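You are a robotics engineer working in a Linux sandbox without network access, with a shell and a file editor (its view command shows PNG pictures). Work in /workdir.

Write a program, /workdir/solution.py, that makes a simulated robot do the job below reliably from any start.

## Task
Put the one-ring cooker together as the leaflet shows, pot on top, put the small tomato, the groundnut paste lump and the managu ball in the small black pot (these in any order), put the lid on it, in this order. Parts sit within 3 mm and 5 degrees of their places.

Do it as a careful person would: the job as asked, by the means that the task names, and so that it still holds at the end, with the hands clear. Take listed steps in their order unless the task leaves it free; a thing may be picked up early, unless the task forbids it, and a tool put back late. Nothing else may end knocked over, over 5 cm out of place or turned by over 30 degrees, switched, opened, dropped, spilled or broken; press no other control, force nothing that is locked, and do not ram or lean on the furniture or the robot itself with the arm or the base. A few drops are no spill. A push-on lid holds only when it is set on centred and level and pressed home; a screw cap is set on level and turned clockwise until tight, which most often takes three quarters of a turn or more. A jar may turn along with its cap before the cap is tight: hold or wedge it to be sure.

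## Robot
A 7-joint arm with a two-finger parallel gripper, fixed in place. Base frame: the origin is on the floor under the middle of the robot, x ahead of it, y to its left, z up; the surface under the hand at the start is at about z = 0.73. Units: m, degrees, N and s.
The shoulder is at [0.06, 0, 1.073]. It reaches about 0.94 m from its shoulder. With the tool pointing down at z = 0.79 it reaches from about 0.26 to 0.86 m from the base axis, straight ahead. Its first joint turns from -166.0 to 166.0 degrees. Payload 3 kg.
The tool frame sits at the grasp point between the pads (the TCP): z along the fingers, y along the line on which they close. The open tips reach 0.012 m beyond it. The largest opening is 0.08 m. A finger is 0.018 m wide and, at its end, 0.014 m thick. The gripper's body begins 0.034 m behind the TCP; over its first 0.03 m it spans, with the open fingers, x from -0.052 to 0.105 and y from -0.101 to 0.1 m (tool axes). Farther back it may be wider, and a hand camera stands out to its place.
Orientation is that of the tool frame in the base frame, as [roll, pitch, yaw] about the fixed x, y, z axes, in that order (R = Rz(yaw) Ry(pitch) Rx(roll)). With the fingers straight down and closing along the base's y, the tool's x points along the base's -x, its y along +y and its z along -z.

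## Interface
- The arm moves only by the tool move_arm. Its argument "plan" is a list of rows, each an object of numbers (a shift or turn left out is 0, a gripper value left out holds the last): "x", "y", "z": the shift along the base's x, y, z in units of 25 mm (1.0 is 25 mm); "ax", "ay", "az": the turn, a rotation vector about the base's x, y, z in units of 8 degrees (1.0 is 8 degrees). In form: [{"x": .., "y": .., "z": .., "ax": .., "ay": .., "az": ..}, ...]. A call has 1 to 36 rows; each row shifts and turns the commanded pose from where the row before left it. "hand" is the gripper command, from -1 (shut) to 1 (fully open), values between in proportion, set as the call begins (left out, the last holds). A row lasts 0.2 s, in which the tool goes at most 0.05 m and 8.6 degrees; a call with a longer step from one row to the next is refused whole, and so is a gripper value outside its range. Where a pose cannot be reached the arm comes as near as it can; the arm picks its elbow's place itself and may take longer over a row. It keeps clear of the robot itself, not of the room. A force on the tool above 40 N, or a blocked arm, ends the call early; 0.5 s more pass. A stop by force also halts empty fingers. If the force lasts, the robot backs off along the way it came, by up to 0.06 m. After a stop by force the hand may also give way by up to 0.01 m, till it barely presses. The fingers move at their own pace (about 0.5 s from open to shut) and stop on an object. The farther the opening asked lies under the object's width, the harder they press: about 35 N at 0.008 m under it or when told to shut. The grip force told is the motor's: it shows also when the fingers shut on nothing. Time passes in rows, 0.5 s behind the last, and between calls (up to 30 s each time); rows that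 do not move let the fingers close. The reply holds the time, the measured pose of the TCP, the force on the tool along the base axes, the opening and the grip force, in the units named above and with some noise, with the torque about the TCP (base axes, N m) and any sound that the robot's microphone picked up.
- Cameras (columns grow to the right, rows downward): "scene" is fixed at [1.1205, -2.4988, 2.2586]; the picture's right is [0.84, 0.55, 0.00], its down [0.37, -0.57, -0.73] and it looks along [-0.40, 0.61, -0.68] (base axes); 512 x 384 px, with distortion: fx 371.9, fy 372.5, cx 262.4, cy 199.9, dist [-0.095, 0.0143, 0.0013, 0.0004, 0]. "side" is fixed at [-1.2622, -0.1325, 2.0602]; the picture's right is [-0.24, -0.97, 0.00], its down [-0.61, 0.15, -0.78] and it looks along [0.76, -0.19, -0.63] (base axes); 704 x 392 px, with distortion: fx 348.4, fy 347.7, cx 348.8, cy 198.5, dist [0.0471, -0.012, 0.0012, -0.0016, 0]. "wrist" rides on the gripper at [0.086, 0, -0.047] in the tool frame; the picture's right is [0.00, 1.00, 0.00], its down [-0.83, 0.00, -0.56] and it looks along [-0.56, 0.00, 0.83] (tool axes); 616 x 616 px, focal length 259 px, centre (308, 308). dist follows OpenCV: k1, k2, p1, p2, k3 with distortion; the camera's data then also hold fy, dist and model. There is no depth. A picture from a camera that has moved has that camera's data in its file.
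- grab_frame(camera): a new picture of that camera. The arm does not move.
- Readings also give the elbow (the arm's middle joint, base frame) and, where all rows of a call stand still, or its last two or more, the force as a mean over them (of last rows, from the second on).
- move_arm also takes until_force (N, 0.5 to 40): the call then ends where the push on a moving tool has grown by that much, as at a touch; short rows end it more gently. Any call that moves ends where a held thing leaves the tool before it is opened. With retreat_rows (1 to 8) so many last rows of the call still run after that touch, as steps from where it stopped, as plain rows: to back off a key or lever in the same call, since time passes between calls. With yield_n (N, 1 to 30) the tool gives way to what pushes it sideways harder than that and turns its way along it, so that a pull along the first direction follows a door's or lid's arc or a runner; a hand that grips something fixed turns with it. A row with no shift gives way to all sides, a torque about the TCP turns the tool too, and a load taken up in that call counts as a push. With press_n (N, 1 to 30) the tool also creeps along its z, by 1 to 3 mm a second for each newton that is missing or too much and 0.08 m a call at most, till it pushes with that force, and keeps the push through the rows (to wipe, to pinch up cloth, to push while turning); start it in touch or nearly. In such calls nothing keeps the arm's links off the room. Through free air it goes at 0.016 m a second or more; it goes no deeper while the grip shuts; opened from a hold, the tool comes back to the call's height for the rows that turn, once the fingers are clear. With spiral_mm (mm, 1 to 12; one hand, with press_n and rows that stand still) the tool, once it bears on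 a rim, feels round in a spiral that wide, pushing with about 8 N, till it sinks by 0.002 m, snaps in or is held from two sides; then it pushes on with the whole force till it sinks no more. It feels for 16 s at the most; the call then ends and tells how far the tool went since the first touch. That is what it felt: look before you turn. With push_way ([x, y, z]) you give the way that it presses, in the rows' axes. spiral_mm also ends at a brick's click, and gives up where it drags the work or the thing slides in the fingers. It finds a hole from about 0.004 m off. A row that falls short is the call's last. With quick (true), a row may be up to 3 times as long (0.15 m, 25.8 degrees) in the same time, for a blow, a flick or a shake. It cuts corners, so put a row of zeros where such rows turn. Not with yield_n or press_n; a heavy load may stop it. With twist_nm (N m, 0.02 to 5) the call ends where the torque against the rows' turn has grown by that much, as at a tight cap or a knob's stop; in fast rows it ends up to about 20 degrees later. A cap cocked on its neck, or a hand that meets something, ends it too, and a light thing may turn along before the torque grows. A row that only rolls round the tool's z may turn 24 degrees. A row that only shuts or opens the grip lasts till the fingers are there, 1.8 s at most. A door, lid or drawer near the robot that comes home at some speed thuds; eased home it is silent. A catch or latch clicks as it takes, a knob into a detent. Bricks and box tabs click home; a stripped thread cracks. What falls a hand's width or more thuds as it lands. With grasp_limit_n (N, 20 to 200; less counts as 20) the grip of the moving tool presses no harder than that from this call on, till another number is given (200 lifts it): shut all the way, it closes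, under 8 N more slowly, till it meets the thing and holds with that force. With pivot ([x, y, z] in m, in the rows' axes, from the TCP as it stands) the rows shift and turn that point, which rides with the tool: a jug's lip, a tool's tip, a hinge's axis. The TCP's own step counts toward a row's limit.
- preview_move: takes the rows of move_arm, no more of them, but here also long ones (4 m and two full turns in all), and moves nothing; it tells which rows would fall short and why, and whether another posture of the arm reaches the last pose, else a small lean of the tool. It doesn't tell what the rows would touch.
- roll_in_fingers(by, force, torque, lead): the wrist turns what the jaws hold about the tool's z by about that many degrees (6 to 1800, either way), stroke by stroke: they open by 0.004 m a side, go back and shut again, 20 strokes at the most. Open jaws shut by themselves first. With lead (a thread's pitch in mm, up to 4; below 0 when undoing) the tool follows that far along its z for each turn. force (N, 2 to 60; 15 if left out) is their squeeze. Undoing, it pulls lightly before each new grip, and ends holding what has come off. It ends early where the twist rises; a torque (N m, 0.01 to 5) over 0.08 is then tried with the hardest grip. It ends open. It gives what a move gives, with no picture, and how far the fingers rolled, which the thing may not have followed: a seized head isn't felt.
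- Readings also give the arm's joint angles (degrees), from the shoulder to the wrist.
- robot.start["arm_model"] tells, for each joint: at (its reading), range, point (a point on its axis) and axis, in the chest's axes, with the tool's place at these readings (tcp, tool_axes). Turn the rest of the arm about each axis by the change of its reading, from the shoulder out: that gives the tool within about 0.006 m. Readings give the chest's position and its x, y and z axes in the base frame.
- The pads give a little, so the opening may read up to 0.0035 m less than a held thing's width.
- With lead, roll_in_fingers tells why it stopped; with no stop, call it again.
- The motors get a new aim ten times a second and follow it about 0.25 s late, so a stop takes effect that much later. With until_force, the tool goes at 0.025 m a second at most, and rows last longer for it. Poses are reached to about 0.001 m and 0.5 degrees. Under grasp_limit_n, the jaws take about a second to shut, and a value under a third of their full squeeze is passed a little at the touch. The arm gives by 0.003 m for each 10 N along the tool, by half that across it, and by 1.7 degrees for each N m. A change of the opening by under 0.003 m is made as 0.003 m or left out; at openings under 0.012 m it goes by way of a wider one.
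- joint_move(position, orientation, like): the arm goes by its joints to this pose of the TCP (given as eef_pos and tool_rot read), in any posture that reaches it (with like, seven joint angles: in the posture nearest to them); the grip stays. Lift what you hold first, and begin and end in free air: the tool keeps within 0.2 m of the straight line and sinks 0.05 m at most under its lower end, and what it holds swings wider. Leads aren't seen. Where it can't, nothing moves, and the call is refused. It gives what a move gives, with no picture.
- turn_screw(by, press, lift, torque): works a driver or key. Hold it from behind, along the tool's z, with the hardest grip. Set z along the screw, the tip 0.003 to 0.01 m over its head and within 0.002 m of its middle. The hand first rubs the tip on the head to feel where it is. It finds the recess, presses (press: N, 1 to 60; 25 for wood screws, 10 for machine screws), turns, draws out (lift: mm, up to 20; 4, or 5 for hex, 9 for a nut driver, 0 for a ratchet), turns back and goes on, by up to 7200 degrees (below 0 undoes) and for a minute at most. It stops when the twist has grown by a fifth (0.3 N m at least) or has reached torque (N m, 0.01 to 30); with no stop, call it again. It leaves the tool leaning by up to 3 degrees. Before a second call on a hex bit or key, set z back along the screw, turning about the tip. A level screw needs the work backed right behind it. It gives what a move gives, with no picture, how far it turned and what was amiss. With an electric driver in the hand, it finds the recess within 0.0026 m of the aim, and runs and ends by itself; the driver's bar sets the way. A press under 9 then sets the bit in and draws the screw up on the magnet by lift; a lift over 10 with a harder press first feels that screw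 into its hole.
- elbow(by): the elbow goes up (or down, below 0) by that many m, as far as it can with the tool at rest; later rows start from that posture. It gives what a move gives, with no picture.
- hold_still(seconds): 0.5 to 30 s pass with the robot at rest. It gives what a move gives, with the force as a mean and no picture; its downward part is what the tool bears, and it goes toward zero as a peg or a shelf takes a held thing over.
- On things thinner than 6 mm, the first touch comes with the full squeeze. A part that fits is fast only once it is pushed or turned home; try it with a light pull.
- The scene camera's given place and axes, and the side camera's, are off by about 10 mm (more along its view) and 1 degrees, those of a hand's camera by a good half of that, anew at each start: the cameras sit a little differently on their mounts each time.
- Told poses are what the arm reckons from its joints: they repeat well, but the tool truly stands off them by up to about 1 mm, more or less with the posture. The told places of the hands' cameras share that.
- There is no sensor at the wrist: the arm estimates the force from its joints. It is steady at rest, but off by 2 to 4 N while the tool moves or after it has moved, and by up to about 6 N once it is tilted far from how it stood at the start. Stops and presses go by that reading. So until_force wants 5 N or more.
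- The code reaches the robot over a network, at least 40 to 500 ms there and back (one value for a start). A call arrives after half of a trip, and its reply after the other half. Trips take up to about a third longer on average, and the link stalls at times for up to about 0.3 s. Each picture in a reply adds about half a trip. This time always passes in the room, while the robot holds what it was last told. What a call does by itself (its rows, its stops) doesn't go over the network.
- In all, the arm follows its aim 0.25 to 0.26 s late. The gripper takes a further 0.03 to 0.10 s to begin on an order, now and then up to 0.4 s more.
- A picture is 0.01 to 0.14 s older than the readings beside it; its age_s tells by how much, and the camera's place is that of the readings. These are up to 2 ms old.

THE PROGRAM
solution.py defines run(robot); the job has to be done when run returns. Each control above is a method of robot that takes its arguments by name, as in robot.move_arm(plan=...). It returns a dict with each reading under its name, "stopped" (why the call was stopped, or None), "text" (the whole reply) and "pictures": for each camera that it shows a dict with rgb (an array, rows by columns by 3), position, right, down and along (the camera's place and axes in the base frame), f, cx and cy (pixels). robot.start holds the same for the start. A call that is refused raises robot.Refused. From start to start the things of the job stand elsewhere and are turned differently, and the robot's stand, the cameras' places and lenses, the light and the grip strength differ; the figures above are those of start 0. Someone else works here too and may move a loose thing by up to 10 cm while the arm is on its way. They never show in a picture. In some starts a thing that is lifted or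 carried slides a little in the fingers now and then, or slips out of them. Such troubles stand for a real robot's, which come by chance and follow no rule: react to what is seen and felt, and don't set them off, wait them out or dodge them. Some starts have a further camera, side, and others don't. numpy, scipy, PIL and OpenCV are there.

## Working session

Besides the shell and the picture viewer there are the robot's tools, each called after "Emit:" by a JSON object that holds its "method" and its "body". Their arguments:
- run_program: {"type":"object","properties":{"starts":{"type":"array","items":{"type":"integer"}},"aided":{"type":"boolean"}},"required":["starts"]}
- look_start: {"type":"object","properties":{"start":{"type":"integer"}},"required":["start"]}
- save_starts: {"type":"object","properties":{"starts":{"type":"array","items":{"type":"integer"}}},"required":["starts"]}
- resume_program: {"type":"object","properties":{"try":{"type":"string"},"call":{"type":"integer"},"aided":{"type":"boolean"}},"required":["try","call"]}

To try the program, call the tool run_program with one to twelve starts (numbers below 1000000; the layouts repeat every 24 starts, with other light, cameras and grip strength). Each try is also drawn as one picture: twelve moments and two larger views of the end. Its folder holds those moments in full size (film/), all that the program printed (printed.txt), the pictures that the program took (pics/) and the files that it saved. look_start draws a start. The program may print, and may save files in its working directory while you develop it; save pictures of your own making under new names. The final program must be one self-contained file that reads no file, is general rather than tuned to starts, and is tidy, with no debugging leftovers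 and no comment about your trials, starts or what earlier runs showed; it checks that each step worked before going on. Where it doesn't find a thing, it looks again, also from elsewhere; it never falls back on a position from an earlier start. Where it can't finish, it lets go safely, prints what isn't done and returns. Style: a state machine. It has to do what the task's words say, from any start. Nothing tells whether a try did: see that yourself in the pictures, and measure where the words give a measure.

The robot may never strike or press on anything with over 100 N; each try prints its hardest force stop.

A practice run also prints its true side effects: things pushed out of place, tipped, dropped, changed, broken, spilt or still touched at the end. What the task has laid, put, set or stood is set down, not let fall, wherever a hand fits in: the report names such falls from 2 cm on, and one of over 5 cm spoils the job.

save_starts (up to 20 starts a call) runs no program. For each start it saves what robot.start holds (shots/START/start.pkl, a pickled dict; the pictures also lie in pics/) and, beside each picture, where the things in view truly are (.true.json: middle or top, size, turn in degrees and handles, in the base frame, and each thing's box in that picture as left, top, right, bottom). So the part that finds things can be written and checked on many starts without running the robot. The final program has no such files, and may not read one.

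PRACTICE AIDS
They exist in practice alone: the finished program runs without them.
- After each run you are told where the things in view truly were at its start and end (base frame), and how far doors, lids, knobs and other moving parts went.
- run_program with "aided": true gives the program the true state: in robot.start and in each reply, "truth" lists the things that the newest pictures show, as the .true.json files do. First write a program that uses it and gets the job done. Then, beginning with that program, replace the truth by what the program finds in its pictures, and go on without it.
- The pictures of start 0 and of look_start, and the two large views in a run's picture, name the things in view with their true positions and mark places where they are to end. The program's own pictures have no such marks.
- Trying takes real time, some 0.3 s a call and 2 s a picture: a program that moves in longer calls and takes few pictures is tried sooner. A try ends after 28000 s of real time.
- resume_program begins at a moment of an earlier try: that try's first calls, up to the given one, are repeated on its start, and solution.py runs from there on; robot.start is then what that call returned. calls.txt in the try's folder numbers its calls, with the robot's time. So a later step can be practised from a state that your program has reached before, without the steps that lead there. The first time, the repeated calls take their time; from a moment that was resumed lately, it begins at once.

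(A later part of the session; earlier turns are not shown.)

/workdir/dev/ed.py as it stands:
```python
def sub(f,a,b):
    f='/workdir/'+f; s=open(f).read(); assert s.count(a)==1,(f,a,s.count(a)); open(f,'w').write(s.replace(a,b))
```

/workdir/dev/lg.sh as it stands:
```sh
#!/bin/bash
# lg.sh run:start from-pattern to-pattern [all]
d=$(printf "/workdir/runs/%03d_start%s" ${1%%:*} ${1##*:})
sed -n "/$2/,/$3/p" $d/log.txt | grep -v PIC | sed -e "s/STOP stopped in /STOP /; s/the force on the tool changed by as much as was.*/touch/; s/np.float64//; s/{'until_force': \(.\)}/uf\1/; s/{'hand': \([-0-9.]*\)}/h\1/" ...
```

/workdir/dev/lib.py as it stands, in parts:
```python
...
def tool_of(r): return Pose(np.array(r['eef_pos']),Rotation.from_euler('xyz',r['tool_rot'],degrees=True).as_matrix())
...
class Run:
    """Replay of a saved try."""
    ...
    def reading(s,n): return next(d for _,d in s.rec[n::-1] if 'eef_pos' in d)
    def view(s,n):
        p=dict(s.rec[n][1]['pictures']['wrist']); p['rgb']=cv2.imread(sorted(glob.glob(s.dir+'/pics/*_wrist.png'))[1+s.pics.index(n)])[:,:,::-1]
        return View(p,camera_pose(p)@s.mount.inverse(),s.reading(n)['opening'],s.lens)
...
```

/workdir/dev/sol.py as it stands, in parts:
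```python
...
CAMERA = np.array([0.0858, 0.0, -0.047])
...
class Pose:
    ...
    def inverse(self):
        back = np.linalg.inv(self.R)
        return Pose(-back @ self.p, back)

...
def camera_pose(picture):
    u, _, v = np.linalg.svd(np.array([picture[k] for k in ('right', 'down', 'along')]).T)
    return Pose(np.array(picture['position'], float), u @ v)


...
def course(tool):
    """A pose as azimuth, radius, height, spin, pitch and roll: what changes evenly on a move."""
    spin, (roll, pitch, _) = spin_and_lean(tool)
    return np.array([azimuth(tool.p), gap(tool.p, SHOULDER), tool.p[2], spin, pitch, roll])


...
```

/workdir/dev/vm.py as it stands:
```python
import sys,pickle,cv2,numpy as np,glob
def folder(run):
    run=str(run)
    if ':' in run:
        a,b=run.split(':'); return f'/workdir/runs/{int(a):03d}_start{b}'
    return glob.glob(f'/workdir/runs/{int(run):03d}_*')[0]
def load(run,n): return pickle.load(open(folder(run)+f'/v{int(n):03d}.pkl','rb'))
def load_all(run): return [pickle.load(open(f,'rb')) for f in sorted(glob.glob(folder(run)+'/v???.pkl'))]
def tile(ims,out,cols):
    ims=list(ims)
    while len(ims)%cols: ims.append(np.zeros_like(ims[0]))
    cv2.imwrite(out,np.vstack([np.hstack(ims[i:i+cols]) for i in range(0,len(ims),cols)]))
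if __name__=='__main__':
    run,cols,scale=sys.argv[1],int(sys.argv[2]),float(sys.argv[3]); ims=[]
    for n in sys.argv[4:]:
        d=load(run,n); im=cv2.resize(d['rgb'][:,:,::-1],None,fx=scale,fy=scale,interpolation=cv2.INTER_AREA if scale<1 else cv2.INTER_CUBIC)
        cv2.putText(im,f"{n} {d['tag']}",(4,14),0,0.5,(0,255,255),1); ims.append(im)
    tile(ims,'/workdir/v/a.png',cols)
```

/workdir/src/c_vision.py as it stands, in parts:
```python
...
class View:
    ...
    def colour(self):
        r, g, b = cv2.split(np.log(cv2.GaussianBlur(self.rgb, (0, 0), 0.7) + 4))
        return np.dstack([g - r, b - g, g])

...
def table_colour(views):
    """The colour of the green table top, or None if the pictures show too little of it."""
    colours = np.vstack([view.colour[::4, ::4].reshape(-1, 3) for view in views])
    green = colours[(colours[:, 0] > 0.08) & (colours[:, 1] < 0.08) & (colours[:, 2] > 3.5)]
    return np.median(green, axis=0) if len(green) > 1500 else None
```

```bash
cd /workdir/dev; python3 - <<'E'
from ed import sub
sub('src/c_vision.py','''    """The colour of the green table top, or None if the pictures show too little of it."""
    colours = np.vstack([view.colour[::4, ::4].reshape(-1, 3) for view in views])
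    green = colours[(colours[:, 0] > 0.08) & (colours[:, 1] < 0.08) & (colours[:, 2] > 3.5)]
''','''    """The colour of the table top: what is green beside the hand's grey. None if too little of it shows."""
    colours = np.vstack([view.colour[::4, ::4].reshape(-1, 3) for view in views])
    grey = np.median(np.vstack([view.colour[-40:-10, 100:-100].reshape(-1, 3) for view in views]), axis=0)
    tint = colours - grey
    green = colours[(tint[:, 0] > 0.11) & (tint[:, 1] < 0) & (tint[:, 2] > -1.3)]
''')
E
./lg.sh 18:96 "== survey" "== choose burner cap" | head -60; echo ======; ./lg.sh 18:107 "== survey" "== choose pan"
```

```text
== survey  -> CHOOSE cpu14.3
bias [-0.8  0.3  0. ]
mount [1.78 4.16 8.54] [0.49 0.71 0.15]
    cooker [0.6136, 0.5158, 0.73] y45.0 t0.0 err[-1.8, -0.6, -0.0] dy-0.0 tt0
    burner crown [0.4731, 0.7768, 0.73] y-0.0 t0.0 err[-1.9, -1.2, 0.5] dy-0.0 tt0
    burner cap [0.525, 0.6543, 0.73] y-0.0 t0.0 err[-2.0, -0.7, 0.5] dy-5.0 tt0
    pan support [0.3276, 0.6211, 0.73] y43.3 t0.0 err[-1.4, -0.9, -0.0] dy0.3 tt0
    pot [0.5969, 0.1963, 0.73] y135.9 t0.0 err[-2.1, -0.7, 0.0] dy-0.1 tt0
    managu ball [0.3879, 0.3218, 0.738] y-0.0 t0.0 err[-2.1, -1.2, -0.3] dy-1.0 tt0
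    tomato [0.3894, 0.2433, 0.738] y0.0 t0.0 err[-0.6, -0.7, -0.3] dy-6.0 tt0
    groundnut paste [0.3873, 0.403, 0.738] y0.0 t0.0 err[-1.7, -1.0, -0.3] dy-1.0 tt0
    lid [0.7664, 0.3431, 0.73] y-0.0 t0.0 err[-1.6, 0.1, -0.5] dy-3.0 tt0
== choose burner crown -> APPROACH cpu0.0
   plan ([62.082, 0.877, 0.752, 220.0, 43.0, 0.0], (1.75)) cpu0.1
   track burner crown True [0.4735, 0.777, 0.73] y-0.0 t0.0 0.99/155 c0.71 err[-1.5, -1.0, 0.5] dy-0.0 tt0
   track burner crown True [0.4737, 0.7775, 0.73] y-0.0 t0.0 0.94/159 c0.64 err[-1.3, -0.5, 0.5] dy-0.0 tt0
== approach burner crown -> GRASP cpu0.8
  #25 66.2s n13 uf8 [0.4721, 0.7755, 0.7512] s158 p43.1 r0.3 w0.0739 g0.2 F[-0.3, -1.2, 0.3] STOP row 13: the arm was blocked; the commanded pose is now the  
== grasp burner crown -> RECOVER cpu0.0
== recover burner crown -> APPROACH cpu0.0
   plan ([61.912, 0.877, 0.752, 260.0, 43.0, -0.0], (4.63)) cpu0.2
   track burner crown True [0.4732, 0.7772, 0.73] y-0.0 t0.0 1.00/155 c0.71 err[-1.8, -0.8, 0.5] dy-0.0 tt0
   track burner crown True [0.4729, 0.7781, 0.73] y-0.0 t0.0 0.96/157 c0.61 err[-2.1, 0.1, 0.5] dy-0.0 tt0
== approach burner crown -> GRASP cpu0.8
== grasp burner crown -> CARRY cpu0.0
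== carry burner crown -> SET_DOWN cpu0.1
   held True [0.6139, 0.5157, 0.8424] y-45.9 t0.1 slid [0.4 0.  0. ] 0.83/139 c0.57 err[-1.1, 0.7, -0.1] dy0.1 tt0
   measure cooker [0.614, 0.5159, 0.73] y45.1 t0.0 0.99/318 c0.59 err[-1.5, -0.5, -0.0] dy0.1 tt0
  #38 92.7s n23 uf5 [0.6119, 0.5136, 0.8146] s173 p43.2 r0.4 w0.0571 g35.8 F[0.5, -1.3, 0.0] STOP row 16: touch
== set_down burner crown -> VERIFY cpu0.4
   measure cooker [0.6138, 0.5161, 0.73] y44.9 t0.0 0.98/800 c0.67 err[-1.7, -0.3, 0.0] dy-0.1 tt0
   track burner crown True [0.6138, 0.5152, 0.792] y-44.9 t0.0 0.96/248 c0.85 err[-1.2, 0.2, 0.5] dy0.1 tt0
   seated burner crown True [ 0.1 -0.9  0. ] [0.6138, 0.5152, 0.792] y-44.9 t0.0
== verify burner crown -> CHOOSE cpu0.8
== choose burner cap -> APPROACH cpu0.0
======
== survey  -> CHOOSE cpu14.0
bias [-2.7  0.  -1.2]
mount [0.03 9.28 5.68] [-0.68 -0.48  0.18]
    cooker [0.7496, -0.0699, 0.73] y-0.0 t0.0 err[-0.4, 0.1, 0.0] dy-0.0 tt0
    burner crown [0.8266, 0.0938, 0.73] y0.0 t0.0 err[-0.4, -0.2, 0.5] dy1.0 tt0
    burner cap [0.7623, 0.26, 0.73] y0.0 t0.0 err[-0.7, 0.0, 0.5] dy-2.0 tt0
    pan support [0.5674, 0.1946, 0.73] y0.4 t0.0 err[-0.6, 0.6, -0.0] dy0.4 tt0
    pot [0.4734, -0.3048, 0.73] y18.0 t0.0 err[-0.6, 0.2, -0.0] dy0.0 tt0
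    managu ball [0.5018, -0.051, 0.738] y-0.0 t0.0 err[-1.2, -1.0, -0.3] dy3.0 tt0
    tomato [0.5196, -0.1269, 0.738] y-0.0 t0.0 err[-0.4, 0.1, -0.3] dy-2.0 tt0
    groundnut paste [0.4859, 0.0292, 0.738] y-0.0 t0.0 err[-0.1, 0.2, -0.3] dy3.0 tt0
    lid [0.7202, -0.3192, 0.73] y0.0 t0.0 err[-0.8, -0.2, -0.5] dy2.0 tt0
== choose burner crown -> APPROACH cpu0.0
   plan ([7.191, 0.772, 0.752, 110.0, 36.0, -0.0], (0.4)) cpu0.5
   track burner crown True [0.8269, 0.0929, 0.73] y0.0 t0.0 1.00/149 c0.87 err[-0.1, -1.1, 0.5] dy1.0 tt0
   track burner crown True [0.8268, 0.0934, 0.73] y0.0 t0.0 0.97/149 c0.76 err[-0.2, -0.6, 0.5] dy1.0 tt0
== approach burner crown -> GRASP cpu1.1
== grasp burner crown -> CARRY cpu0.0
== carry burner crown -> SET_DOWN cpu0.1
   held True [0.7522, -0.0709, 0.8435] y14.6 t0.1 slid [-1.4  0.1 -0.8] 0.86/127 c0.66 err[0.2, -0.8, 1.0] dy0.6 tt0
   measure cooker [0.7499, -0.0701, 0.73] y0.0 t0.0 0.99/298 c0.64 err[-0.1, -0.1, 0.0] dy0.0 tt0
== set_down burner crown -> RECOVER cpu0.3
   held True [0.7497, -0.0698, 0.8436] y14.4 t0.1 slid [-1.9  0.1 -0.9] 0.83/129 c0.60 err[-0.3, -0.8, 1.1] dy-0.6 tt0
   track cooker True [0.7494, -0.0694, 0.73] y-0.1 t0.0 0.80/221 c0.59 err[-0.6, 0.6, 0.0] dy-0.1 tt0
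== recover burner crown -> CARRY cpu0.7
== carry burner crown -> SET_DOWN cpu0.1
   held True [0.7526, -0.0709, 0.8418] y14.6 t0.2 slid [-1.9 -0.1 -0.9] 0.84/129 c0.62 err[-0.5, 0.1, 0.3] dy-0.4 tt0
   measure cooker [0.7496, -0.0699, 0.73] y0.0 t0.0 0.99/296 c0.64 err[-0.4, 0.1, -0.0] dy0.0 tt0
== set_down burner crown -> RECOVER cpu0.3
   held True [0.7495, -0.0701, 0.8446] y14.9 t0.1 slid [-2.  -0.1 -0.8] 0.85/129 c0.65 err[-0.5, -0.1, 0.1] dy-0.1 tt0
   track cooker True [0.7495, -0.0699, 0.73] y-0.0 t0.0 0.82/530 c0.56 err[-0.5, 0.1, -0.0] dy-0.0 tt0
== recover burner crown -> CARRY cpu1.0
== carry burner crown -> SET_DOWN cpu0.1
   held True [0.7526, -0.0713, 0.8425] y15.2 t0.1 slid [-2.  -0.  -0.6] 0.85/129 c0.63 err[-0.4, -0.3, 0.0] dy0.2 tt0
   measure cooker [0.7498, -0.0702, 0.73] y-0.0 t0.0 0.99/297 c0.64 err[-0.2, -0.2, -0.0] dy-0.0 tt0
  #52 131.4s n23 uf5 [0.7513, -0.069, 0.8208] s131 p36.0 r-0.2 w0.0569 g24.7 F[-2.3, -0.3, 2.4] STOP row 10: touch
== set_down burner crown -> RECOVER cpu0.4
   held True [0.7529, -0.072, 0.8381] y14.7 t0.2 slid [-2.1 -0.  -0.6] 0.85/128 c0.58 err[-0.1, -1.0, 0.6] dy-0.3 tt0
   track cooker True [0.7495, -0.0701, 0.73] y0.0 t0.0 0.78/529 c0.56 err[-0.5, -0.1, -0.0] dy0.0 tt0
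== recover burner crown -> CARRY cpu1.0
== carry burner crown -> SET_DOWN cpu0.1
   held True [0.7529, -0.0719, 0.8424] y14.9 t0.1 slid [-2.1 -0.  -0.5] 0.86/127 c0.58 err[-0.1, -0.8, -0.1] dy-0.1 tt0
   measure cooker [0.7499, -0.0701, 0.73] y-0.0 t0.0 0.99/295 c0.62 err[-0.1, -0.1, -0.0] dy-0.0 tt0
  #66 159.6s n23 uf5 [0.7521, -0.069, 0.8217] s132 p36.1 r0.1 w0.0569 g24.5 F[-1.0, -0.3, 2.1] STOP row 9: touch
== set_down burner crown -> RECOVER cpu0.4
   held True [0.7533, -0.0719, 0.839] y15.1 t0.2 slid [-2.1  0.  -0.3] 0.88/126 c0.63 err[0.3, -0.9, -0.5] dy0.1 tt0
   track cooker True [0.7491, -0.0697, 0.73] y0.1 t0.0 0.79/221 c0.60 err[-0.9, 0.3, -0.0] dy0.1 tt0
== recover burner crown -> CARRY cpu0.7
== carry burner crown -> SET_DOWN cpu0.1
   held True [0.7522, -0.0708, 0.8426] y15.0 t0.2 slid [-2.1  0.  -0.3] 0.88/126 c0.69 err[0.2, -0.8, 0.1] dy-0.0 tt0
   measure cooker [0.7498, -0.07, 0.73] y-0.1 t0.0 0.99/299 c0.65 err[-0.2, 0.0, -0.0] dy-0.1 tt0
  #78 186.2s n23 uf5 [0.7508, -0.0682, 0.8195] s131 p35.9 r0.0 w0.0569 g23.8 F[-0.3, 1.4, 0.9] STOP row 13: touch
== set_down burner crown -> VERIFY cpu0.3
   measure cooker [0.75, -0.0701, 0.73] y-0.0 t0.0 0.81/752 c0.70 err[-0.0, -0.1, -0.0] dy-0.0 tt0
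   track burner crown True [0.7491, -0.0705, 0.792] y14.8 t0.0 0.93/254 c0.85 err[0.1, -0.5, 0.5] dy1.8 tt0
   seated burner crown True [-0.9 -0.4 -0. ] [0.7491, -0.0705, 0.792] y14.8 t0.0
== verify burner crown -> CHOOSE cpu0.8
== choose burner cap -> APPROACH cpu0.0
   plan ([20.315, 0.749, 0.747, 110.0, 0.0, -0.0], (0.0)) cpu1.2
   track burner cap True [0.7624, 0.2595, 0.73] y0.0 t0.0 0.90/81 c0.99 err[-0.6, -0.5, 0.5] dy-2.0 tt0
   track burner cap True [0.7624, 0.2598, 0.73] y0.0 t0.0 0.93/71 c0.99 err[-0.6, -0.2, 0.5] dy-2.0 tt0
== approach burner cap -> GRASP cpu1.7
== grasp burner cap -> CARRY cpu0.0
== carry burner cap -> SET_DOWN cpu0.1
   held True [0.751, -0.0701, 0.8568] y14.8 t0.4 slid [-2.   0.1 -0.9] 0.95/55 c0.85 err[0.0, -1.1, 0.3] dy-1.2 tt0
   measure burner crown [0.7487, -0.0707, 0.792] y14.8 t0.0 0.94/85 c0.61 err[-0.3, -0.7, 0.5] dy1.8 tt0
  #100 233.0s n23 uf5 [0.7521, -0.0716, 0.827] s131 p-0.2 r-0.5 w0.0544 g23.9 F[-0.5, -0.9, -0.8] STOP row 11: touch
== set_down burner cap -> VERIFY cpu0.4
   measure burner crown [0.7487, -0.0707, 0.792] y14.8 t0.0 0.36/39 c0.02 err[-2.3, -0.7, 0.5] dy2.8 tt0
   track burner cap True [0.7507, -0.0714, 0.806] y14.8 t0.0 0.99/90 c0.98 err[-0.3, -0.4, 0.5] dy-1.2 tt0
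   seated burner cap False [ 2.  -0.7 -0. ] [0.7507, -0.0714, 0.806] y14.8 t0.0
== verify burner cap -> APPROACH cpu0.8
   plan ([-5.899, 0.694, 0.823, 24.8, 0.0, 0.0], (3.4)) cpu1.6
   track burner cap True [0.7504, -0.071, 0.806] y14.8 t0.0 1.00/49 c0.98 err[-0.6, -0.0, 0.5] dy-1.2 tt0
   track burner cap True [0.7502, -0.0714, 0.806] y14.8 t0.0 1.00/42 c0.98 err[-0.8, -0.4, 0.5] dy-1.2 tt0
== approach burner cap -> GRASP cpu2.2
== grasp burner cap -> CARRY cpu0.0
== carry burner cap -> SET_DOWN cpu0.1
   held True [0.7481, -0.0712, 0.8564] y14.8 t0.1 slid [ 0.4 -0.1 -0.8] 0.95/57 c0.93 err[-0.8, -0.3, -0.1] dy-1.2 tt1
   measure burner crown [0.7487, -0.0707, 0.792] y14.8 t0.0 0.29/82 c0.17 err[-0.3, 0.3, -50.5] dy4.8 tt1
  #119 271.2s n23 uf5 [0.7521, -0.07, 0.8241] s30 p0.2 r0.0 w0.0554 g23.6 F[-1.6, 1.2, 1.3] STOP row 16: touch
== set_down burner cap -> VERIFY cpu0.4
   measure burner crown [0.7487, -0.0707, 0.792] y14.8 t0.0 0.00/0 c0.01 err[-1.3, 0.3, 0.5] dy4.8 tt0
   track burner cap True [0.749, -0.0717, 0.806] y14.7 t0.0 0.99/91 c0.98 err[-1.0, -0.7, 0.5] dy-1.3 tt0
   seated burner cap True [ 0.3 -1.  -0. ] [0.749, -0.0717, 0.806] y14.7 t0.0
== verify burner cap -> CHOOSE cpu0.7
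== choose pan support -> APPROACH cpu0.0
```

Emit:
{"method": "save_starts", "body": {"starts": [200,201,202,203,204,205,206,207,208,209,210,211,212,213,214,215,216,217,218,219]}}

```text
shots/200: start.pkl, pics/000_scene.true.json, pics/000_wrist.true.json, pics/000_side.true.json
shots/201: start.pkl, pics/000_scene.true.json, pics/000_wrist.true.json, pics/000_side.true.json
shots/202: start.pkl, pics/000_scene.true.json, pics/000_wrist.true.json, pics/000_side.true.json
shots/203: start.pkl, pics/000_scene.true.json, pics/000_wrist.true.json, pics/000_side.true.json
shots/204: start.pkl, pics/000_scene.true.json, pics/000_wrist.true.json, pics/000_side.true.json
shots/205: start.pkl, pics/000_scene.true.json, pics/000_wrist.true.json, pics/000_side.true.json
shots/206: start.pkl, pics/000_scene.true.json, pics/000_wrist.true.json, pics/000_side.true.json
shots/207: start.pkl, pics/000_scene.true.json, pics/000_wrist.true.json, pics/000_side.true.json
shots/208: start.pkl, pics/000_scene.true.json, pics/000_wrist.true.json, pics/000_side.true.json
shots/209: start.pkl, pics/000_scene.true.json, pics/000_wrist.true.json, pics/000_side.true.json
shots/210: start.pkl, pics/000_scene.true.json, pics/000_wrist.true.json, pics/000_side.true.json
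shots/211: start.pkl, pics/000_scene.true.json, pics/000_wrist.true.json, pics/000_side.true.json
shots/212: start.pkl, pics/000_scene.true.json, pics/000_wrist.true.json, pics/000_side.true.json
shots/213: start.pkl, pics/000_scene.true.json, pics/000_wrist.true.json, pics/000_side.true.json
shots/214: start.pkl, pics/000_scene.true.json, pics/000_wrist.true.json, pics/000_side.true.json
shots/215: start.pkl, pics/000_scene.true.json, pics/000_wrist.true.json, pics/000_side.true.json
shots/216: start.pkl, pics/000_scene.true.json, pics/000_wrist.true.json, pics/000_side.true.json
shots/217: start.pkl, pics/000_scene.true.json, pics/000_wrist.true.json, pics/000_side.true.json
shots/218: start.pkl, pics/000_scene.true.json, pics/000_wrist.true.json, pics/000_side.true.json
shots/219: start.pkl, pics/000_scene.true.json, pics/000_wrist.true.json, pics/000_side.true.json
```

```bash
cd /workdir/dev; cat > t_bias.py <<'E'
from lib import *
r=Run(sys.argv[1]); print('bias',np.round(r.bias*1000,2))
for n in r.pics:
    d=r.reading(n); cam=camera_pose(r.rec[n][1]['pictures']['wrist']); tool=cam@r.mount.inverse(); t=tool_of(d)
    c=course(t); e=(tool.p-t.p)*1000
    print(n,np.round(c,2).tolist(),'base',np.round(e,1),'tool',np.round(e@t.R,1),np.round(Rotation.from_matrix(tool.R@t.R.T).as_rotvec(degrees=True),2))
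E
python3 t_bias.py 18:107 | head -50;  ./lg.sh 18:107 "== grasp burner crown" "== set_down burner crown" all
```

```text
bias [-2.7  0.  -1.2]
3 [-7.8, 0.45, 1.12, -7.6, -0.1, 0.0] base [-2.6  0.4 -1.2] tool [2.7 0.1 1.2] [-0.03 -0.03 -0.01]
5 [-38.17, 0.45, 1.12, -38.4, -0.1, 0.1] base [-2.2  1.2 -1.5] tool [ 2.4 -0.4  1.5] [ 0.02  0.02 -0.  ]
7 [-5.53, 0.45, 1.12, -5.5, -0.1, -0.2] base [-2.6  0.6 -1.3] tool [2.7 0.3 1.3] [0.04 0.04 0.07]
9 [27.46, 0.45, 1.12, 27.3, 0.2, 0.0] base [-2.3 -0.9 -1.5] tool [2.5 0.3 1.5] [-0.04  0.03 -0.02]
11 [17.57, 0.72, 1.06, 197.67, 30.3, -0.09] base [ 1.   1.  -0.3] tool [ 1.  -0.6  0.9] [-0.04 -0.12 -0.02]
14 [-28.26, 0.72, 1.06, 151.63, 30.0, 0.09] base [ 0.9 -0.6 -0.3] tool [0.8 0.1 0.8] [-0.09 -0.11 -0.05]
16 [-9.82, 0.69, 0.95, 94.5, -0.3, -0.2] base [-0.7 -1.8 -1.3] tool [1.8 0.8 1.3] [-0.09  0.    0.03]
18 [-0.54, 0.67, 0.95, -85.5, -0.1, -0.2] base [-0.7  2.  -1.7] tool [ 2.1 -0.6  1.7] [ 0.02 -0.01  0.06]
20 [7.01, 0.77, 0.85, 110.1, 36.1, 0.26] base [ 0.2 -2.1 -0.3] tool [1.5 0.6 1.4] [-0.06 -0.03 -0.02]
22 [7.27, 0.77, 0.79, 110.07, 35.7, -0.09] base [-0.1 -1.6  0.2] tool [1.3 0.7 0.7] [-0.11 -0.07  0.03]
29 [-5.6, 0.69, 0.87, 124.8, 36.1, -0.0] base [ 0.5 -1.9 -0.1] tool [1.4 0.7 1.1] [-0.03 -0.04  0.  ]
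32 [-5.57, 0.69, 0.87, 125.27, 36.1, -0.09] base [ 0.6 -1.8  0. ] tool [1.5 0.5 1. ] [ 0.   -0.09  0.01]
35 [-12.17, 0.63, 1.01, 39.4, 0.1, 0.1] base [-2.2 -1.  -1.4] tool [2.3 0.7 1.4] [-0.06 -0.03  0.03]
38 [-5.67, 0.7, 0.86, 125.53, 35.8, 0.09] base [ 0.3 -1.6 -0.4] tool [0.9 0.7 1.2] [-0.06 -0.11 -0.02]
41 [-5.63, 0.69, 0.87, 125.93, 35.8, 0.09] base [ 0.5 -1.7 -0.3] tool [1.2 0.6 1.2] [-0.07 -0.1   0.02]
43 [-12.31, 0.75, 1.01, 114.5, 0.0, -0.1] base [ 0.1 -1.5 -1.7] tool [1.4 0.6 1.7] [-0.04 -0.07  0.03]
45 [-12.12, 0.63, 1.02, 38.9, -0.0, -0.1] base [-2.2 -1.1 -1.4] tool [2.4 0.6 1.4] [0.02 0.02 0.04]
48 [-5.66, 0.69, 0.87, 126.17, 36.0, -0.09] base [ 0.4 -1.9 -0.1] tool [1.4 0.8 1.1] [-0.06 -0.04 -0.03]
54 [-5.74, 0.7, 0.86, 125.53, 36.1, -0.17] base [ 0.7 -1.7 -0.2] tool [1.3 0.4 1.2] [ 0.   -0.07  0.09]
56 [-12.31, 0.75, 1.01, 114.2, -0.1, 0.3] base [ 0.2 -1.9 -1.8] tool [1.8 0.6 1.8] [-0.12 -0.1   0.01]
58 [-12.13, 0.63, 1.01, 39.0, -0.2, -0.1] base [-2.2 -1.2 -1.4] tool [2.4 0.5 1.4] [ 0.01 -0.    0.05]
61 [-5.74, 0.69, 0.87, 125.77, 35.9, -0.09] base [ 0.8 -1.6 -0.1] tool [1.4 0.3 1.2] [-0.04 -0.04  0.04]
68 [-5.75, 0.7, 0.86, 125.9, 35.7, -0.0] base [ 0.4 -1.5 -0.3] tool [1.  0.5 1.1] [-0.04 -0.07  0.02]
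71 [-12.24, 0.63, 1.02, 39.5, 0.2, 0.0] base [-2.7 -1.2 -1.2] tool [2.8 0.8 1.2] [-0.01  0.01  0.07]
74 [-5.64, 0.69, 0.87, 125.87, 35.7, -0.09] base [ 0.7 -1.7 -0.3] tool [1.3 0.5 1.3] [-0.02 -0.05 -0.03]
83 [-5.91, 0.7, 0.89, 129.7, -0.1, 0.3] base [ 0.8 -1.4 -1.5] tool [1.6 0.2 1.5] [-0.1  -0.16  0.02]
85 [-5.91, 0.69, 0.89, 54.1, -0.2, -0.3] base [-1.7 -1.6 -1.5] tool [2.3 0.5 1.5] [-0.08  0.    0.03]
87 [20.39, 0.75, 0.85, 109.9, 0.1, 0.1] base [-0.  -1.6 -1.4] tool [1.5 0.6 1.4] [-0.01 -0.09  0.01]
89 [20.39, 0.75, 0.79, 109.9, 0.1, 0.1] base [-0.  -1.6 -1.1] tool [1.5 0.6 1.1] [-0.03 -0.08  0.  ]
96 [-5.78, 0.7, 0.87, 124.8, 0.3, -0.2] base [ 0.4 -1.6 -1.5] tool [1.5 0.6 1.5] [-0.05 -0.02  0.  ]
105 [-5.93, 0.7, 0.9, 129.2, -0.0, -0.0] base [ 0.5 -1.3 -1.7] tool [1.3 0.5 1.7] [-0.05 -0.1  -0.02]
107 [-5.96, 0.69, 0.9, 54.4, -0.2, 0.2] base [-1.8 -1.3 -1.3] tool [2.1 0.7 1.3] [-0.04 -0.03  0.  ]
109 [-5.77, 0.7, 0.92, 24.6, 0.2, 0.0] base [-2.5 -0.6 -1.2] tool [2.6 0.5 1.2] [ 0.02 -0.05  0.08]
111 [-5.79, 0.7, 0.86, 24.7, 0.2, 0.0] base [-2.6 -0.9 -1.2] tool [2.7 0.2 1.3] [ 0.   -0.04 -0.02]
117 [-5.82, 0.69, 0.87, 24.7, 0.2, -0.1] base [-2.7 -0.6 -1.2] tool [2.7 0.6 1.2] [-0.04 -0.01  0.05]
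124 [-5.94, 0.69, 0.9, 24.2, 0.2, -0.0] base [-2.4 -0.4 -1.5] tool [2.4 0.6 1.5] [ 0.03 -0.01  0.06]
126 [-5.96, 0.7, 0.9, 99.1, -0.4, 0.1] base [-0.4 -1.6 -1.4] tool [1.6 0.7 1.4] [-0.11 -0.05 -0.  ]
128 [19.53, 0.59, 0.87, 0.5, 0.2, -0.3] base [-2.6  0.2 -1.8] tool [2.6 0.2 1.8] [-0.04  0.07  0.05]
130 [19.39, 0.59, 0.81, 0.5, -0.2, 0.0] base [-2.9 -0.1 -1.3] tool [ 2.9 -0.1  1.3] [0.02 0.03 0.05]
136 [-5.42, 0.74, 0.88, -0.3, -0.1, 0.3] base [-2.6  0.  -1. ] tool [2.6 0.  1. ] [ 0.04 -0.02  0.01]
143 [-5.76, 0.64, 0.97, -5.5, 0.3, -0.2] base [-2.8  0.2 -1.6] tool [ 2.8 -0.1  1.6] [-0.01  0.01  0.04]
145 [-10.15, 0.68, 0.97, 69.2, -0.1, 0.3] base [-1.3 -2.1 -1.4] tool [2.4 0.5 1.4] [-0.07  0.01 -0.01]
147 [-36.9, 0.44, 0.89, 58.1, -0.3, -0.2] base [-1.6 -1.5 -1.5] tool [2.1 0.6 1.5] [-0.07 -0.06  0.06]
149 [-36.88, 0.44, 0.83, 58.1, 0.2, -0.2] base [-1.8 -1.5 -1.3] tool [2.2 0.7 1.3] [-0.04 -0.02  0.03]
155 [-10.56, 0.65, 0.95, 130.01, 0.2, 5.3] base [ 0.3 -1.3 -1.5] tool [1.2 0.7 1.4] [-0.05 -0.04  0.01]
157 [-10.53, 0.64, 0.95, 124.77, -0.7, 5.4] base [ 0.5 -1.3 -1.8] tool [1.4 0.5 1.7] [-0.02 -0.04 -0.03]
166 [-8.47, 0.73, 1.02, 129.2, -0.3, 0.1] base [ 0.2 -1.5 -1.4] tool [1.3 0.8 1.3] [-0.07 -0.13 -0.01]
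168 [-9.26, 0.67, 1.03, 54.1, -0.2, 0.0] base [-2.1 -1.5 -1.5] tool [2.4 0.8 1.5] [-0.02 -0.02  0.01]
170 [-8.96, 0.76, 1.0, 50.3, 0.2, -0.1] base [-2.2 -1.4 -1.5] tool [2.5 0.7 1.5] [-0.04  0.04 -0.03]
== grasp burner crown -> CARRY cpu0.0
  #27 76.6s n7  [0.828, 0.0963, 0.7724] s103 p35.8 r-0.2 w0.0569 g23.9 F[-0.5, -0.4, 0.3]  
  #28 80.6s n16  [0.751, -0.0678, 0.8658] s130 p36.1 r-0.0 w0.0569 g24.1 F[-0.7, -0.3, 0.7]  
== carry burner crown -> SET_DOWN cpu0.1
   held True [0.7522, -0.0709, 0.8435] y14.6 t0.1 slid [-1.4  0.1 -0.8] 0.86/127 c0.66 err[0.2, -0.8, 1.0] dy0.6 tt0
   measure cooker [0.7499, -0.0701, 0.73] y0.0 t0.0 0.99/298 c0.64 err[-0.1, -0.1, 0.0] dy0.0 tt0
  #30 83.8s n8  [0.7487, -0.0668, 0.8255] s131 p36.1 r-0.1 w0.0569 g24.2 F[-1.1, -0.7, 1.9]  
== set_down burner crown -> RECOVER cpu0.3Exception ignored on flushing sys.stdout:
BrokenPipeError: [Errno 32] Broken pipe
```

```bash
cd /workdir/dev; cat > t_bias2.py <<'E'
from lib import *
import os
for d in sorted(glob.glob('/workdir/runs/01[1-8]_*')):
    if not os.path.exists(d+'/rec.pkl'): continue
    rec=pickle.load(open(d+'/rec.pkl','rb')); A=[];y=[];rots=[]
    last=rec[0][1]
    for name,e in rec:
        if 'eef_pos' in e: last=e
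        if 'wrist' in e['pictures']:
            cam=camera_pose(e['pictures']['wrist']); t=tool_of(last)
            if name=='start': M=t.R.T@cam.R
            R=cam.R@M.T
            A.append(np.c_[R,np.eye(3)]); y.append(cam.p-t.p-R@CAMERA); rots.append(Rotation.from_matrix(t.R.T@cam.R).as_rotvec(degrees=True))
    if len(A)<12: continue
    A=np.vstack(A);y=np.concatenate(y)*1000; x=np.linalg.lstsq(A,y,rcond=None)[0]
    print(d[-13:],len(y)//3,'tool',np.round(x[:3],2),'base',np.round(x[3:],2),'rms',np.round((A@x-y).std(),2),np.round(np.mean(rots,0),2))
for s in list(range(40))+list(range(200,220)):
    st=pickle.load(open(f'/workdir/shots/{s}/start.pkl','rb')); t=tool_of(st); cam=camera_pose(st['pictures']['wrist'])
    print(s,np.round((t.inverse()(cam.p)-CAMERA)*1000,1),st['pictures']['wrist']['f'],end=' | ' if s%3!=2 else '\n')
E
python3 t_bias2.py
```

```text
s/012_start75 54 tool [ 0.03 -0.03 -0.6 ] base [ 0.85 -0.01 -0.69] rms 0.16 [-26.76 -26.83  87.14]
s/013_start75 26 tool [ 0.03  0.   -0.62] base [ 0.9   0.03 -0.71] rms 0.14 [-26.77 -26.83  87.15]
s/014_start75 36 tool [-0.04 -0.03 -0.38] base [ 0.89 -0.03 -0.49] rms 0.16 [-26.81 -26.82  87.16]
s/015_start75 65 tool [-0.02 -0.08 -0.36] base [ 0.9  -0.02 -0.42] rms 0.17 [-26.8  -26.82  87.16]
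s/016_start75 72 tool [-0.03 -0.07 -0.47] base [ 0.85  0.   -0.56] rms 0.19 [-26.81 -26.81  87.16]
s/017_start75 49 tool [ 0.04 -0.06 -0.38] base [ 0.88 -0.01 -0.44] rms 0.16 [-26.81 -26.83  87.14]
/018_start100 62 tool [-0.09 -0.06 -0.55] base [-0.42 -0.69 -0.48] rms 0.17 [-26.84 -26.75  87.13]
/018_start101 13 tool [-0.06 -0.04 11.06] base [ 0.66  0.12 11.06] rms 0.16 [-26.75 -26.82  87.07]
/018_start102 78 tool [-0.01  0.06 -0.56] base [-0.44 -0.48 -0.5 ] rms 0.16 [-26.78 -26.79  87.07]
/018_start103 62 tool [-0.14  0.06 -0.47] base [-1.05 -0.02 -0.58] rms 0.16 [-26.75 -26.77  87.12]
/018_start104 113 tool [-0.02 -0.   -0.27] base [-0.44 -0.61 -0.35] rms 0.18 [-26.79 -26.81  87.06]
/018_start105 48 tool [ 0.07 -0.1  -0.31] base [ 0.71  0.52 -0.44] rms 0.2 [-26.84 -26.81  86.98]
/018_start106 49 tool [-0.03  0.08 -0.33] base [-0.62 -0.09 -0.24] rms 0.16 [-26.81 -26.8   87.07]
/018_start107 89 tool [1.92 0.   1.  ] base [-0.76  0.09 -0.42] rms 0.17 [-26.79 -26.8   87.01]
s/018_start96 53 tool [-0.08  0.12 -0.53] base [-0.75  0.17 -0.49] rms 0.15 [-26.81 -26.78  87.1 ]
s/018_start97 49 tool [-0.03  0.02 -0.44] base [-0.93  0.22 -0.54] rms 0.16 [-26.79 -26.81  87.04]
s/018_start98 65 tool [ 0.07  0.08 -0.28] base [ 0.72  0.32 -0.41] rms 0.16 [-26.79 -26.82  87.13]
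s/018_start99 54 tool [-0.03  0.01 -0.61] base [ 0.22 -0.57 -0.51] rms 0.18 [-26.79 -26.79  87.1 ]
0 [-0.  -0.7  0.3] 259.4 | 1 [0.5 0.7 0. ] 259.4 | 2 [-0.4  0.7  0.1] 259.4
3 [ 0.6 -0.2 -0.1] 259.4 | 4 [ 0.8 -0.7  0.1] 259.4 | 5 [0.8 0.  0.3] 259.4
6 [ 0.  -0.6  0. ] 259.4 | 7 [-0.7  0.6  0.3] 259.4 | 8 [-0.4  0.6  0.2] 259.4
9 [-0.9  0.5  0.4] 259.4 | 10 [0.5 0.9 0.2] 259.4 | 11 [0.7 0.2 0.3] 259.4
12 [ 2.1 -0.   1. ] 259.4 | 13 [-0.4 -1.1 -0. ] 259.4 | 14 [-0.2 -0.8 -0.1] 259.4
15 [0.7 0.  0.3] 259.4 | 16 [0.2 0.7 0. ] 259.4 | 17 [0.3 0.5 0. ] 259.4
18 [-0.1  1.1  0.2] 259.4 | 19 [-0.2 -0.7  0.1] 259.4 | 20 [-0.2 -0.8  0.2] 259.4
21 [-0.6  0.5  0.1] 259.4 | 22 [ 0.6 -0.3  0.3] 259.4 | 23 [0.6 0.7 0.3] 259.4
24 [0.7 0.2 0.3] 259.4 | 25 [0.3 0.3 0. ] 259.4 | 26 [ 0.6  0.  -0.1] 259.4
27 [-0.4  0.6  1.4] 259.4 | 28 [ 0.3  0.6 -0.1] 259.4 | 29 [ 0.2 -0.6 -0.2] 259.4
30 [0.9 0.6 0.3] 259.4 | 31 [ 0.6 -0.7 -0. ] 259.4 | 32 [ 0.7 -0.2  0.2] 259.4
33 [-0.2  0.8  0.2] 259.4 | 34 [0.8 0.4 0.1] 259.4 | 35 [-0.1 -1.1  0.1] 259.4
36 [ 0.7 -0.7 -0.1] 259.4 | 37 [ 0.6 -0.5  0.3] 259.4 | 38 [-1.1 -0.7  0.2] 259.4
39 [0.7 0.1 0.3] 259.4 | 200 [-0.1  0.6  0.1] 259.4
201 [0.6 0.  0.1] 259.4 | 202 [ 0.3 -0.6  0.1] 259.4 | 203 [ 0.9 -0.1  0. ] 259.4
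204 [-0.2 -1.   0.1] 259.4 | 205 [ 0.2 -0.2 -0.2] 259.4 | 206 [ 0.1 -1.   0.2] 259.4
207 [0.3 0.9 0.2] 259.4 | 208 [ 1.  -0.3 -0. ] 259.4 | 209 [-0.9 -0.1  0.1] 259.4
210 [ 0.9 -0.6  0.5] 259.4 | 211 [ 0.1 -0.5  0.4] 259.4 | 212 [-0.6 -0.4  0. ] 259.4
213 [-0.1 -0.9 -0.2] 259.4 | 214 [-0.6  0.2  0.1] 259.4 | 215 [-0.3  0.9  0.1] 259.4
216 [ 0.8  0.1 -0. ] 259.4 | 217 [0.  0.8 0.3] 259.4 | 218 [-0.6  0.2  0. ] 259.4
219 [-1.3  0.2  0.4] 259.4 | 
```

```bash
cd /workdir/dev; ./lg.sh 18:100 "== choose burner crown" "== choose burner cap" | cut -c1-140;  ./lg.sh 18:100 "== choose lid" "== finish"| cut -c1-140; echo =====103;  ./lg.sh 18:103 "== choose pot" "== choose managu"| cut -c1-140
```

```text
== choose burner crown -> APPROACH cpu0.0
   plan ([15.908, 0.708, 0.752, 110.0, 36.0, 0.0], (0.0)) cpu1.2
   track burner crown True [0.743, 0.1914, 0.73] y-0.0 t0.0 1.00/149 c0.84 err[-0.0, -0.6, 0.5] dy6.0 tt0
   track burner crown True [0.7431, 0.1913, 0.73] y-0.0 t0.0 0.99/149 c0.78 err[0.1, -0.7, 0.5] dy6.0 tt0
== approach burner crown -> GRASP cpu1.7
== grasp burner crown -> CARRY cpu0.0
  #27 67.5s n7  [0.7427, 0.1945, 0.7712] s94 p36.2 r-0.2 w0.0078 g0.2 F[0.9, 2.2, 1.0] STOP row 7: the held thing left the tool; the command
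== carry burner crown -> RECOVER cpu0.0
   held False [0.7432, 0.1916, 0.7895] y-0.4 t0.3 slid [0. 0. 0.] 0.20/70 c0.48 err[6.3, 0.7, 60.0] dy-6.4 tt0
== recover burner crown -> SEARCH cpu0.2
   locate burner crown True [0.7356, 0.1904, 0.73] y0.0 t0.0 1.00/255 c0.73 err[-1.4, -0.6, 0.5] dy-6.0 tt0
== search burner crown -> APPROACH cpu1.7
   plan ([15.976, 0.702, 0.752, 110.0, 36.0, -0.0], (0.0)) cpu0.9
   track burner crown True [0.7359, 0.19, 0.73] y0.0 t0.0 1.00/149 c0.77 err[-1.1, -1.0, 0.5] dy-6.0 tt0
   locate burner crown True [0.8128, 0.186, 0.73] y-0.0 t0.0 1.00/151 c0.84 err[-1.2, 0.0, 0.5] dy-6.0 tt0
   track burner crown True [0.8128, 0.186, 0.73] y-0.0 t0.0 1.00/151 c0.84 err[-1.2, 0.0, 0.5] dy-6.0 tt0
== approach burner crown -> APPROACH cpu1.5
   plan ([14.122, 0.774, 0.752, 120.0, 43.0, 0.0], (2.6)) cpu0.2
   track burner crown True [0.8133, 0.1854, 0.73] y0.0 t0.0 1.00/154 c0.76 err[-0.7, -0.6, 0.5] dy-6.0 tt0
   track burner crown True [0.8132, 0.1857, 0.73] y0.0 t0.0 0.92/157 c0.74 err[-0.8, -0.3, 0.5] dy-6.0 tt0
== approach burner crown -> GRASP cpu0.8
== grasp burner crown -> CARRY cpu0.0
== carry burner crown -> SET_DOWN cpu0.1
   held True [0.7486, 0.0287, 0.8416] y5.4 t0.3 slid [ 0.6 -0.1  0.4] 0.95/132 c0.77 err[-0.4, -0.3, -0.9] dy-0.6 tt0
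   measure cooker [0.7496, 0.0289, 0.73] y-0.1 t0.0 0.95/294 c0.59 err[-0.4, -1.1, 0.0] dy-0.1 tt0
   held True [0.7504, 0.0284, 0.8419] y0.1 t0.3 slid [ 1.  -0.   0.6] 0.93/131 c0.81 err[-0.6, -0.5, -0.6] dy0.1 tt0
   measure cooker [0.7498, 0.0288, 0.73] y-0.1 t0.0 0.83/290 c0.58 err[-0.2, -1.2, 0.0] dy-0.1 tt0
  #59 122.7s n23 uf5 [0.7484, 0.0338, 0.815] s112 p42.9 r0.2 w0.0567 g41.8 F[1.4, 1.4, 0.4] STOP row 13: touch
== set_down burner crown -> VERIFY cpu0.7
   measure cooker [0.7492, 0.0292, 0.73] y0.0 t0.0 0.86/715 c0.60 err[-0.8, -0.8, 0.0] dy0.0 tt0
   track burner crown True [0.7491, 0.0294, 0.792] y0.2 t0.0 0.96/248 c0.63 err[-0.9, -0.6, 0.5] dy0.2 tt0
   seated burner crown True [-0.1  0.2  0. ] [0.7491, 0.0294, 0.792] y0.2 t0.0
== verify burner crown -> CHOOSE cpu0.8
== choose burner cap -> APPROACH cpu0.0
== choose lid -> APPROACH cpu0.0
   plan ([-15.613, 0.744, 0.765, 60.0, 0.0, -0.0], (0.0)) cpu0.3
   track lid True [0.7765, -0.2001, 0.73] y0.0 t0.0 1.00/281 c0.75 err[-0.5, -1.1, -0.5] dy3.0 tt0
   track lid True [0.7769, -0.1998, 0.73] y-0.0 t0.0 0.94/235 c0.66 err[-0.1, -0.8, -0.5] dy3.0 tt0
== approach lid -> GRASP cpu0.8
== grasp lid -> CARRY cpu0.0
== carry lid -> SET_DOWN cpu0.1
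   held True [0.7495, 0.0299, 0.9562] y0.1 t0.5 slid [-0.   0.3 -0.3] 0.73/184 c0.67 err[-0.3, -0.0, -0.3] dy3.1 tt0
   measure pot [0.7499, 0.0299, 0.834] y90.1 t0.0 1.00/56 c0.24 err[-0.1, -1.1, 0.0] dy0.1 tt0
  #216 426.2s n23 uf5 [0.7511, 0.0303, 0.9452] s57 p-0.2 r0.7 w0.0302 g39.6 F[-0.5, 0.2, -0.9] STOP row 13: touch
== set_down lid -> RECOVER cpu0.4
   held True [0.7486, 0.0311, 0.9498] y0.0 t0.4 slid [0.1 1.8 0.2] 0.47/186 c0.58 err[-0.3, -0.0, 0.3] dy3.0 tt3
   locate cooker False
   track cooker False [0.7489, 0.0293, 0.73] y0.0 t0.0 0.00/79 c0.00 err[-1.1, -0.7, 0.0] dy0.0 tt0
== recover lid -> CARRY cpu1.4
== carry lid -> SET_DOWN cpu0.1
   held True [0.7493, 0.03, 0.9557] y-75.1 t0.3 slid [0.  2.2 0.4] 0.58/183 c0.58 err[0.2, 0.0, 0.2] dy2.9 tt3
   measure pot [0.7499, 0.0299, 0.834] y90.1 t0.0 0.00/0 c0.45 err[-0.1, -1.1, 0.0] dy0.1 tt0
  #229 446.8s n23 uf5 [0.7499, 0.0286, 0.945] s-18 p0.1 r0.7 w0.0302 g39.7 F[0.0, 0.7, 0.9] STOP row 13: touch
== set_down lid -> VERIFY cpu0.4
   measure pot [0.7494, 0.0296, 0.834] y90.0 t0.0 0.66/193 c0.36 err[-0.6, -1.4, 0.0] dy-0.0 tt0
   track lid True [0.7493, 0.0291, 0.906] y-75.2 t0.0 0.85/519 c0.68 err[-0.7, -0.9, -0.5] dy2.8 tt0
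   seated lid True [-0.1 -0.4 -0. ] [0.7493, 0.0291, 0.906] y-75.2 t0.0
== verify lid -> CHOOSE cpu1.0
== choose  -> FINISH cpu0.0
== finish  -> END cpu0.0
=====103
== choose pot -> APPROACH cpu0.0
   plan ([-25.734, 0.551, 0.79, -57.952, 0.0, -0.0], (0.0)) cpu0.0
   track pot True [0.4905, -0.28, 0.73] y81.8 t0.0 0.93/307 c0.77 err[-1.5, 0.0, -0.0] dy-0.2 tt0
   track pot True [0.4909, -0.2803, 0.73] y82.0 t0.0 0.89/187 c0.81 err[-1.1, -0.3, 0.0] dy-0.0 tt0
== approach pot -> GRASP cpu0.6
== grasp pot -> CARRY cpu0.0
== carry pot -> SET_DOWN cpu0.1
   held True [0.751, -0.0233, 0.8842] y94.0 t0.4 slid [-4.1  0.8 -0.7] 0.83/166 c0.93 err[-0.8, 0.5, 0.2] dy-1.0 tt0
   measure cooker [0.7485, -0.0221, 0.73] y0.1 t0.0 0.83/176 c0.26 err[-1.5, -2.1, -0.0] dy0.1 tt0
   measure pan support [0.7477, -0.0198, 0.788] y90.1 t0.0 0.92/102 c0.84 err[-1.3, 0.2, -0.0] dy0.1 tt0
   held True [0.7475, -0.0205, 0.8838] y90.1 t0.1 slid [-4.1  0.9 -0.7] 0.80/167 c0.93 err[-1.4, 1.5, -0.2] dy-0.9 tt0
   measure cooker [0.7481, -0.0226, 0.73] y0.0 t0.0 0.84/171 c0.25 err[-1.9, -2.6, -0.0] dy0.0 tt0
   measure pan support [0.7473, -0.0203, 0.788] y90.0 t0.0 0.79/96 c0.82 err[-1.7, -0.3, -0.0] dy-0.0 tt0
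  #95 215.0s n23 uf5 [0.8071, 0.0259, 0.8936] s-56 p-0.3 r5.4 w0.0034 g26.2 F[0.6, 1.3, -3.1] STOP row 16: touch
== set_down pot -> VERIFY cpu2.9
   locate cooker True [0.75, -0.0198, 0.73] y0.1 t0.0 0.91/127 c0.43 err[-0.0, 0.2, 0.0] dy0.1 tt0
   measure cooker [0.7481, -0.0199, 0.73] y0.0 t0.0 0.79/244 c0.41 err[-1.9, 0.1, -0.0] dy0.0 tt0
   measure pan support [0.7481, -0.0195, 0.788] y90.3 t0.0 0.74/145 c0.88 err[-0.9, 0.5, -0.0] dy0.3 tt0
   track pot True [0.748, -0.0226, 0.834] y90.6 t0.0 0.85/596 c0.87 err[-1.0, 0.4, -0.0] dy0.6 tt0
   seated pot False [-0.1 -2.9 -0. ] [0.748, -0.0226, 0.834] y90.6 t0.0
== verify pot -> APPROACH cpu1.6
   plan ([-6.607, 0.633, 0.894, 130.559, -0.0, -0.0], (0.0)) cpu0.0
   track pot True [0.7479, -0.0224, 0.834] y90.5 t0.0 0.92/308 c0.88 err[-1.1, 0.6, -0.0] dy0.5 tt0
   track pot True [0.7479, -0.0222, 0.834] y90.4 t0.0 0.87/192 c0.84 err[-1.1, 0.8, -0.0] dy0.4 tt0
== approach pot -> GRASP cpu0.7
== grasp pot -> CARRY cpu0.0
  #114 247.9s n5  [0.6915, -0.0688, 0.9446] s136 p-0.1 r5.3 w0.0 g20.5 F[1.3, 1.6, -1.7] STOP row 4: the held thing left the tool; the comma
== carry pot -> RECOVER cpu0.0
   held False [0.7479, -0.0202, 0.9241] y90.0 t0.1 slid [0. 0. 0.] 0.09/174 c0.05 err[7.0, 1.8, 90.1] dy-7.0 tt0
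== recover pot -> SEARCH cpu0.2
   locate pot True [0.7393, -0.0221, 0.834] y97.5 t0.0 0.83/778 c0.86 err[-1.7, -0.1, -0.0] dy0.5 tt0
== search pot -> APPROACH cpu10.0
   plan ([-4.881, 0.747, 0.894, 57.535, 0.0, 0.0], (0.0)) cpu0.0
   track pot True [0.7397, -0.0218, 0.834] y97.4 t0.0 0.91/294 c0.90 err[-1.3, 0.2, -0.0] dy0.4 tt0
   track pot True [0.7397, -0.0216, 0.834] y97.4 t0.0 0.86/198 c0.93 err[-1.3, 0.4, -0.0] dy0.4 tt0
== approach pot -> GRASP cpu0.9
== grasp pot -> CARRY cpu0.0
== carry pot -> SET_DOWN cpu0.1
   held True [0.75, -0.0176, 0.8848] y87.1 t1.0 slid [-3.4 -0.8  0.4] 0.97/178 c0.96 err[-1.5, 0.9, -0.2] dy0.1 tt1
   measure cooker [0.7486, -0.0196, 0.73] y-0.1 t0.0 0.88/164 c0.29 err[-1.4, 0.4, 0.0] dy-0.1 tt0
   measure pan support [0.7486, -0.0184, 0.788] y89.5 t0.0 0.88/88 c0.86 err[-1.4, 0.6, 0.0] dy-0.5 tt0
   held True [0.7493, -0.0188, 0.8836] y89.7 t0.0 slid [-3.1 -0.6  0.4] 0.96/177 c0.96 err[-1.7, 0.2, -0.4] dy0.7 tt0
   measure cooker [0.7485, -0.0195, 0.73] y-0.1 t0.0 0.95/166 c0.29 err[-1.5, 0.5, 0.0] dy-0.1 tt0
   measure pan support [0.7487, -0.0185, 0.788] y89.5 t0.0 0.87/93 c0.89 err[-1.3, 0.5, 0.0] dy-0.5 tt0
  #138 299.7s n23 uf5 [0.8073, -0.0682, 0.8946] s58 p-0.8 r-5.5 w0.0037 g26.2 F[0.5, 2.2, -2.5] STOP row 16: touch
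== set_down pot -> VERIFY cpu3.2
   measure cooker [0.7484, -0.0192, 0.73] y0.0 t0.0 0.96/285 c0.37 err[-1.6, 0.8, 0.0] dy0.0 tt0
   measure pan support [0.7483, -0.0184, 0.788] y89.6 t0.0 0.46/113 c0.81 err[-1.7, 0.6, 0.0] dy-0.4 tt0
   track pot True [0.7481, -0.0194, 0.834] y89.9 t0.0 0.80/554 c0.88 err[-0.9, 0.6, -0.0] dy-0.1 tt0
   seated pot True [-0.2 -0.6 -0. ] [0.7481, -0.0194, 0.834] y89.9 t0.0
== verify pot -> CHOOSE cpu1.5
== choose managu ball -> APPROACH cpu0.0
```

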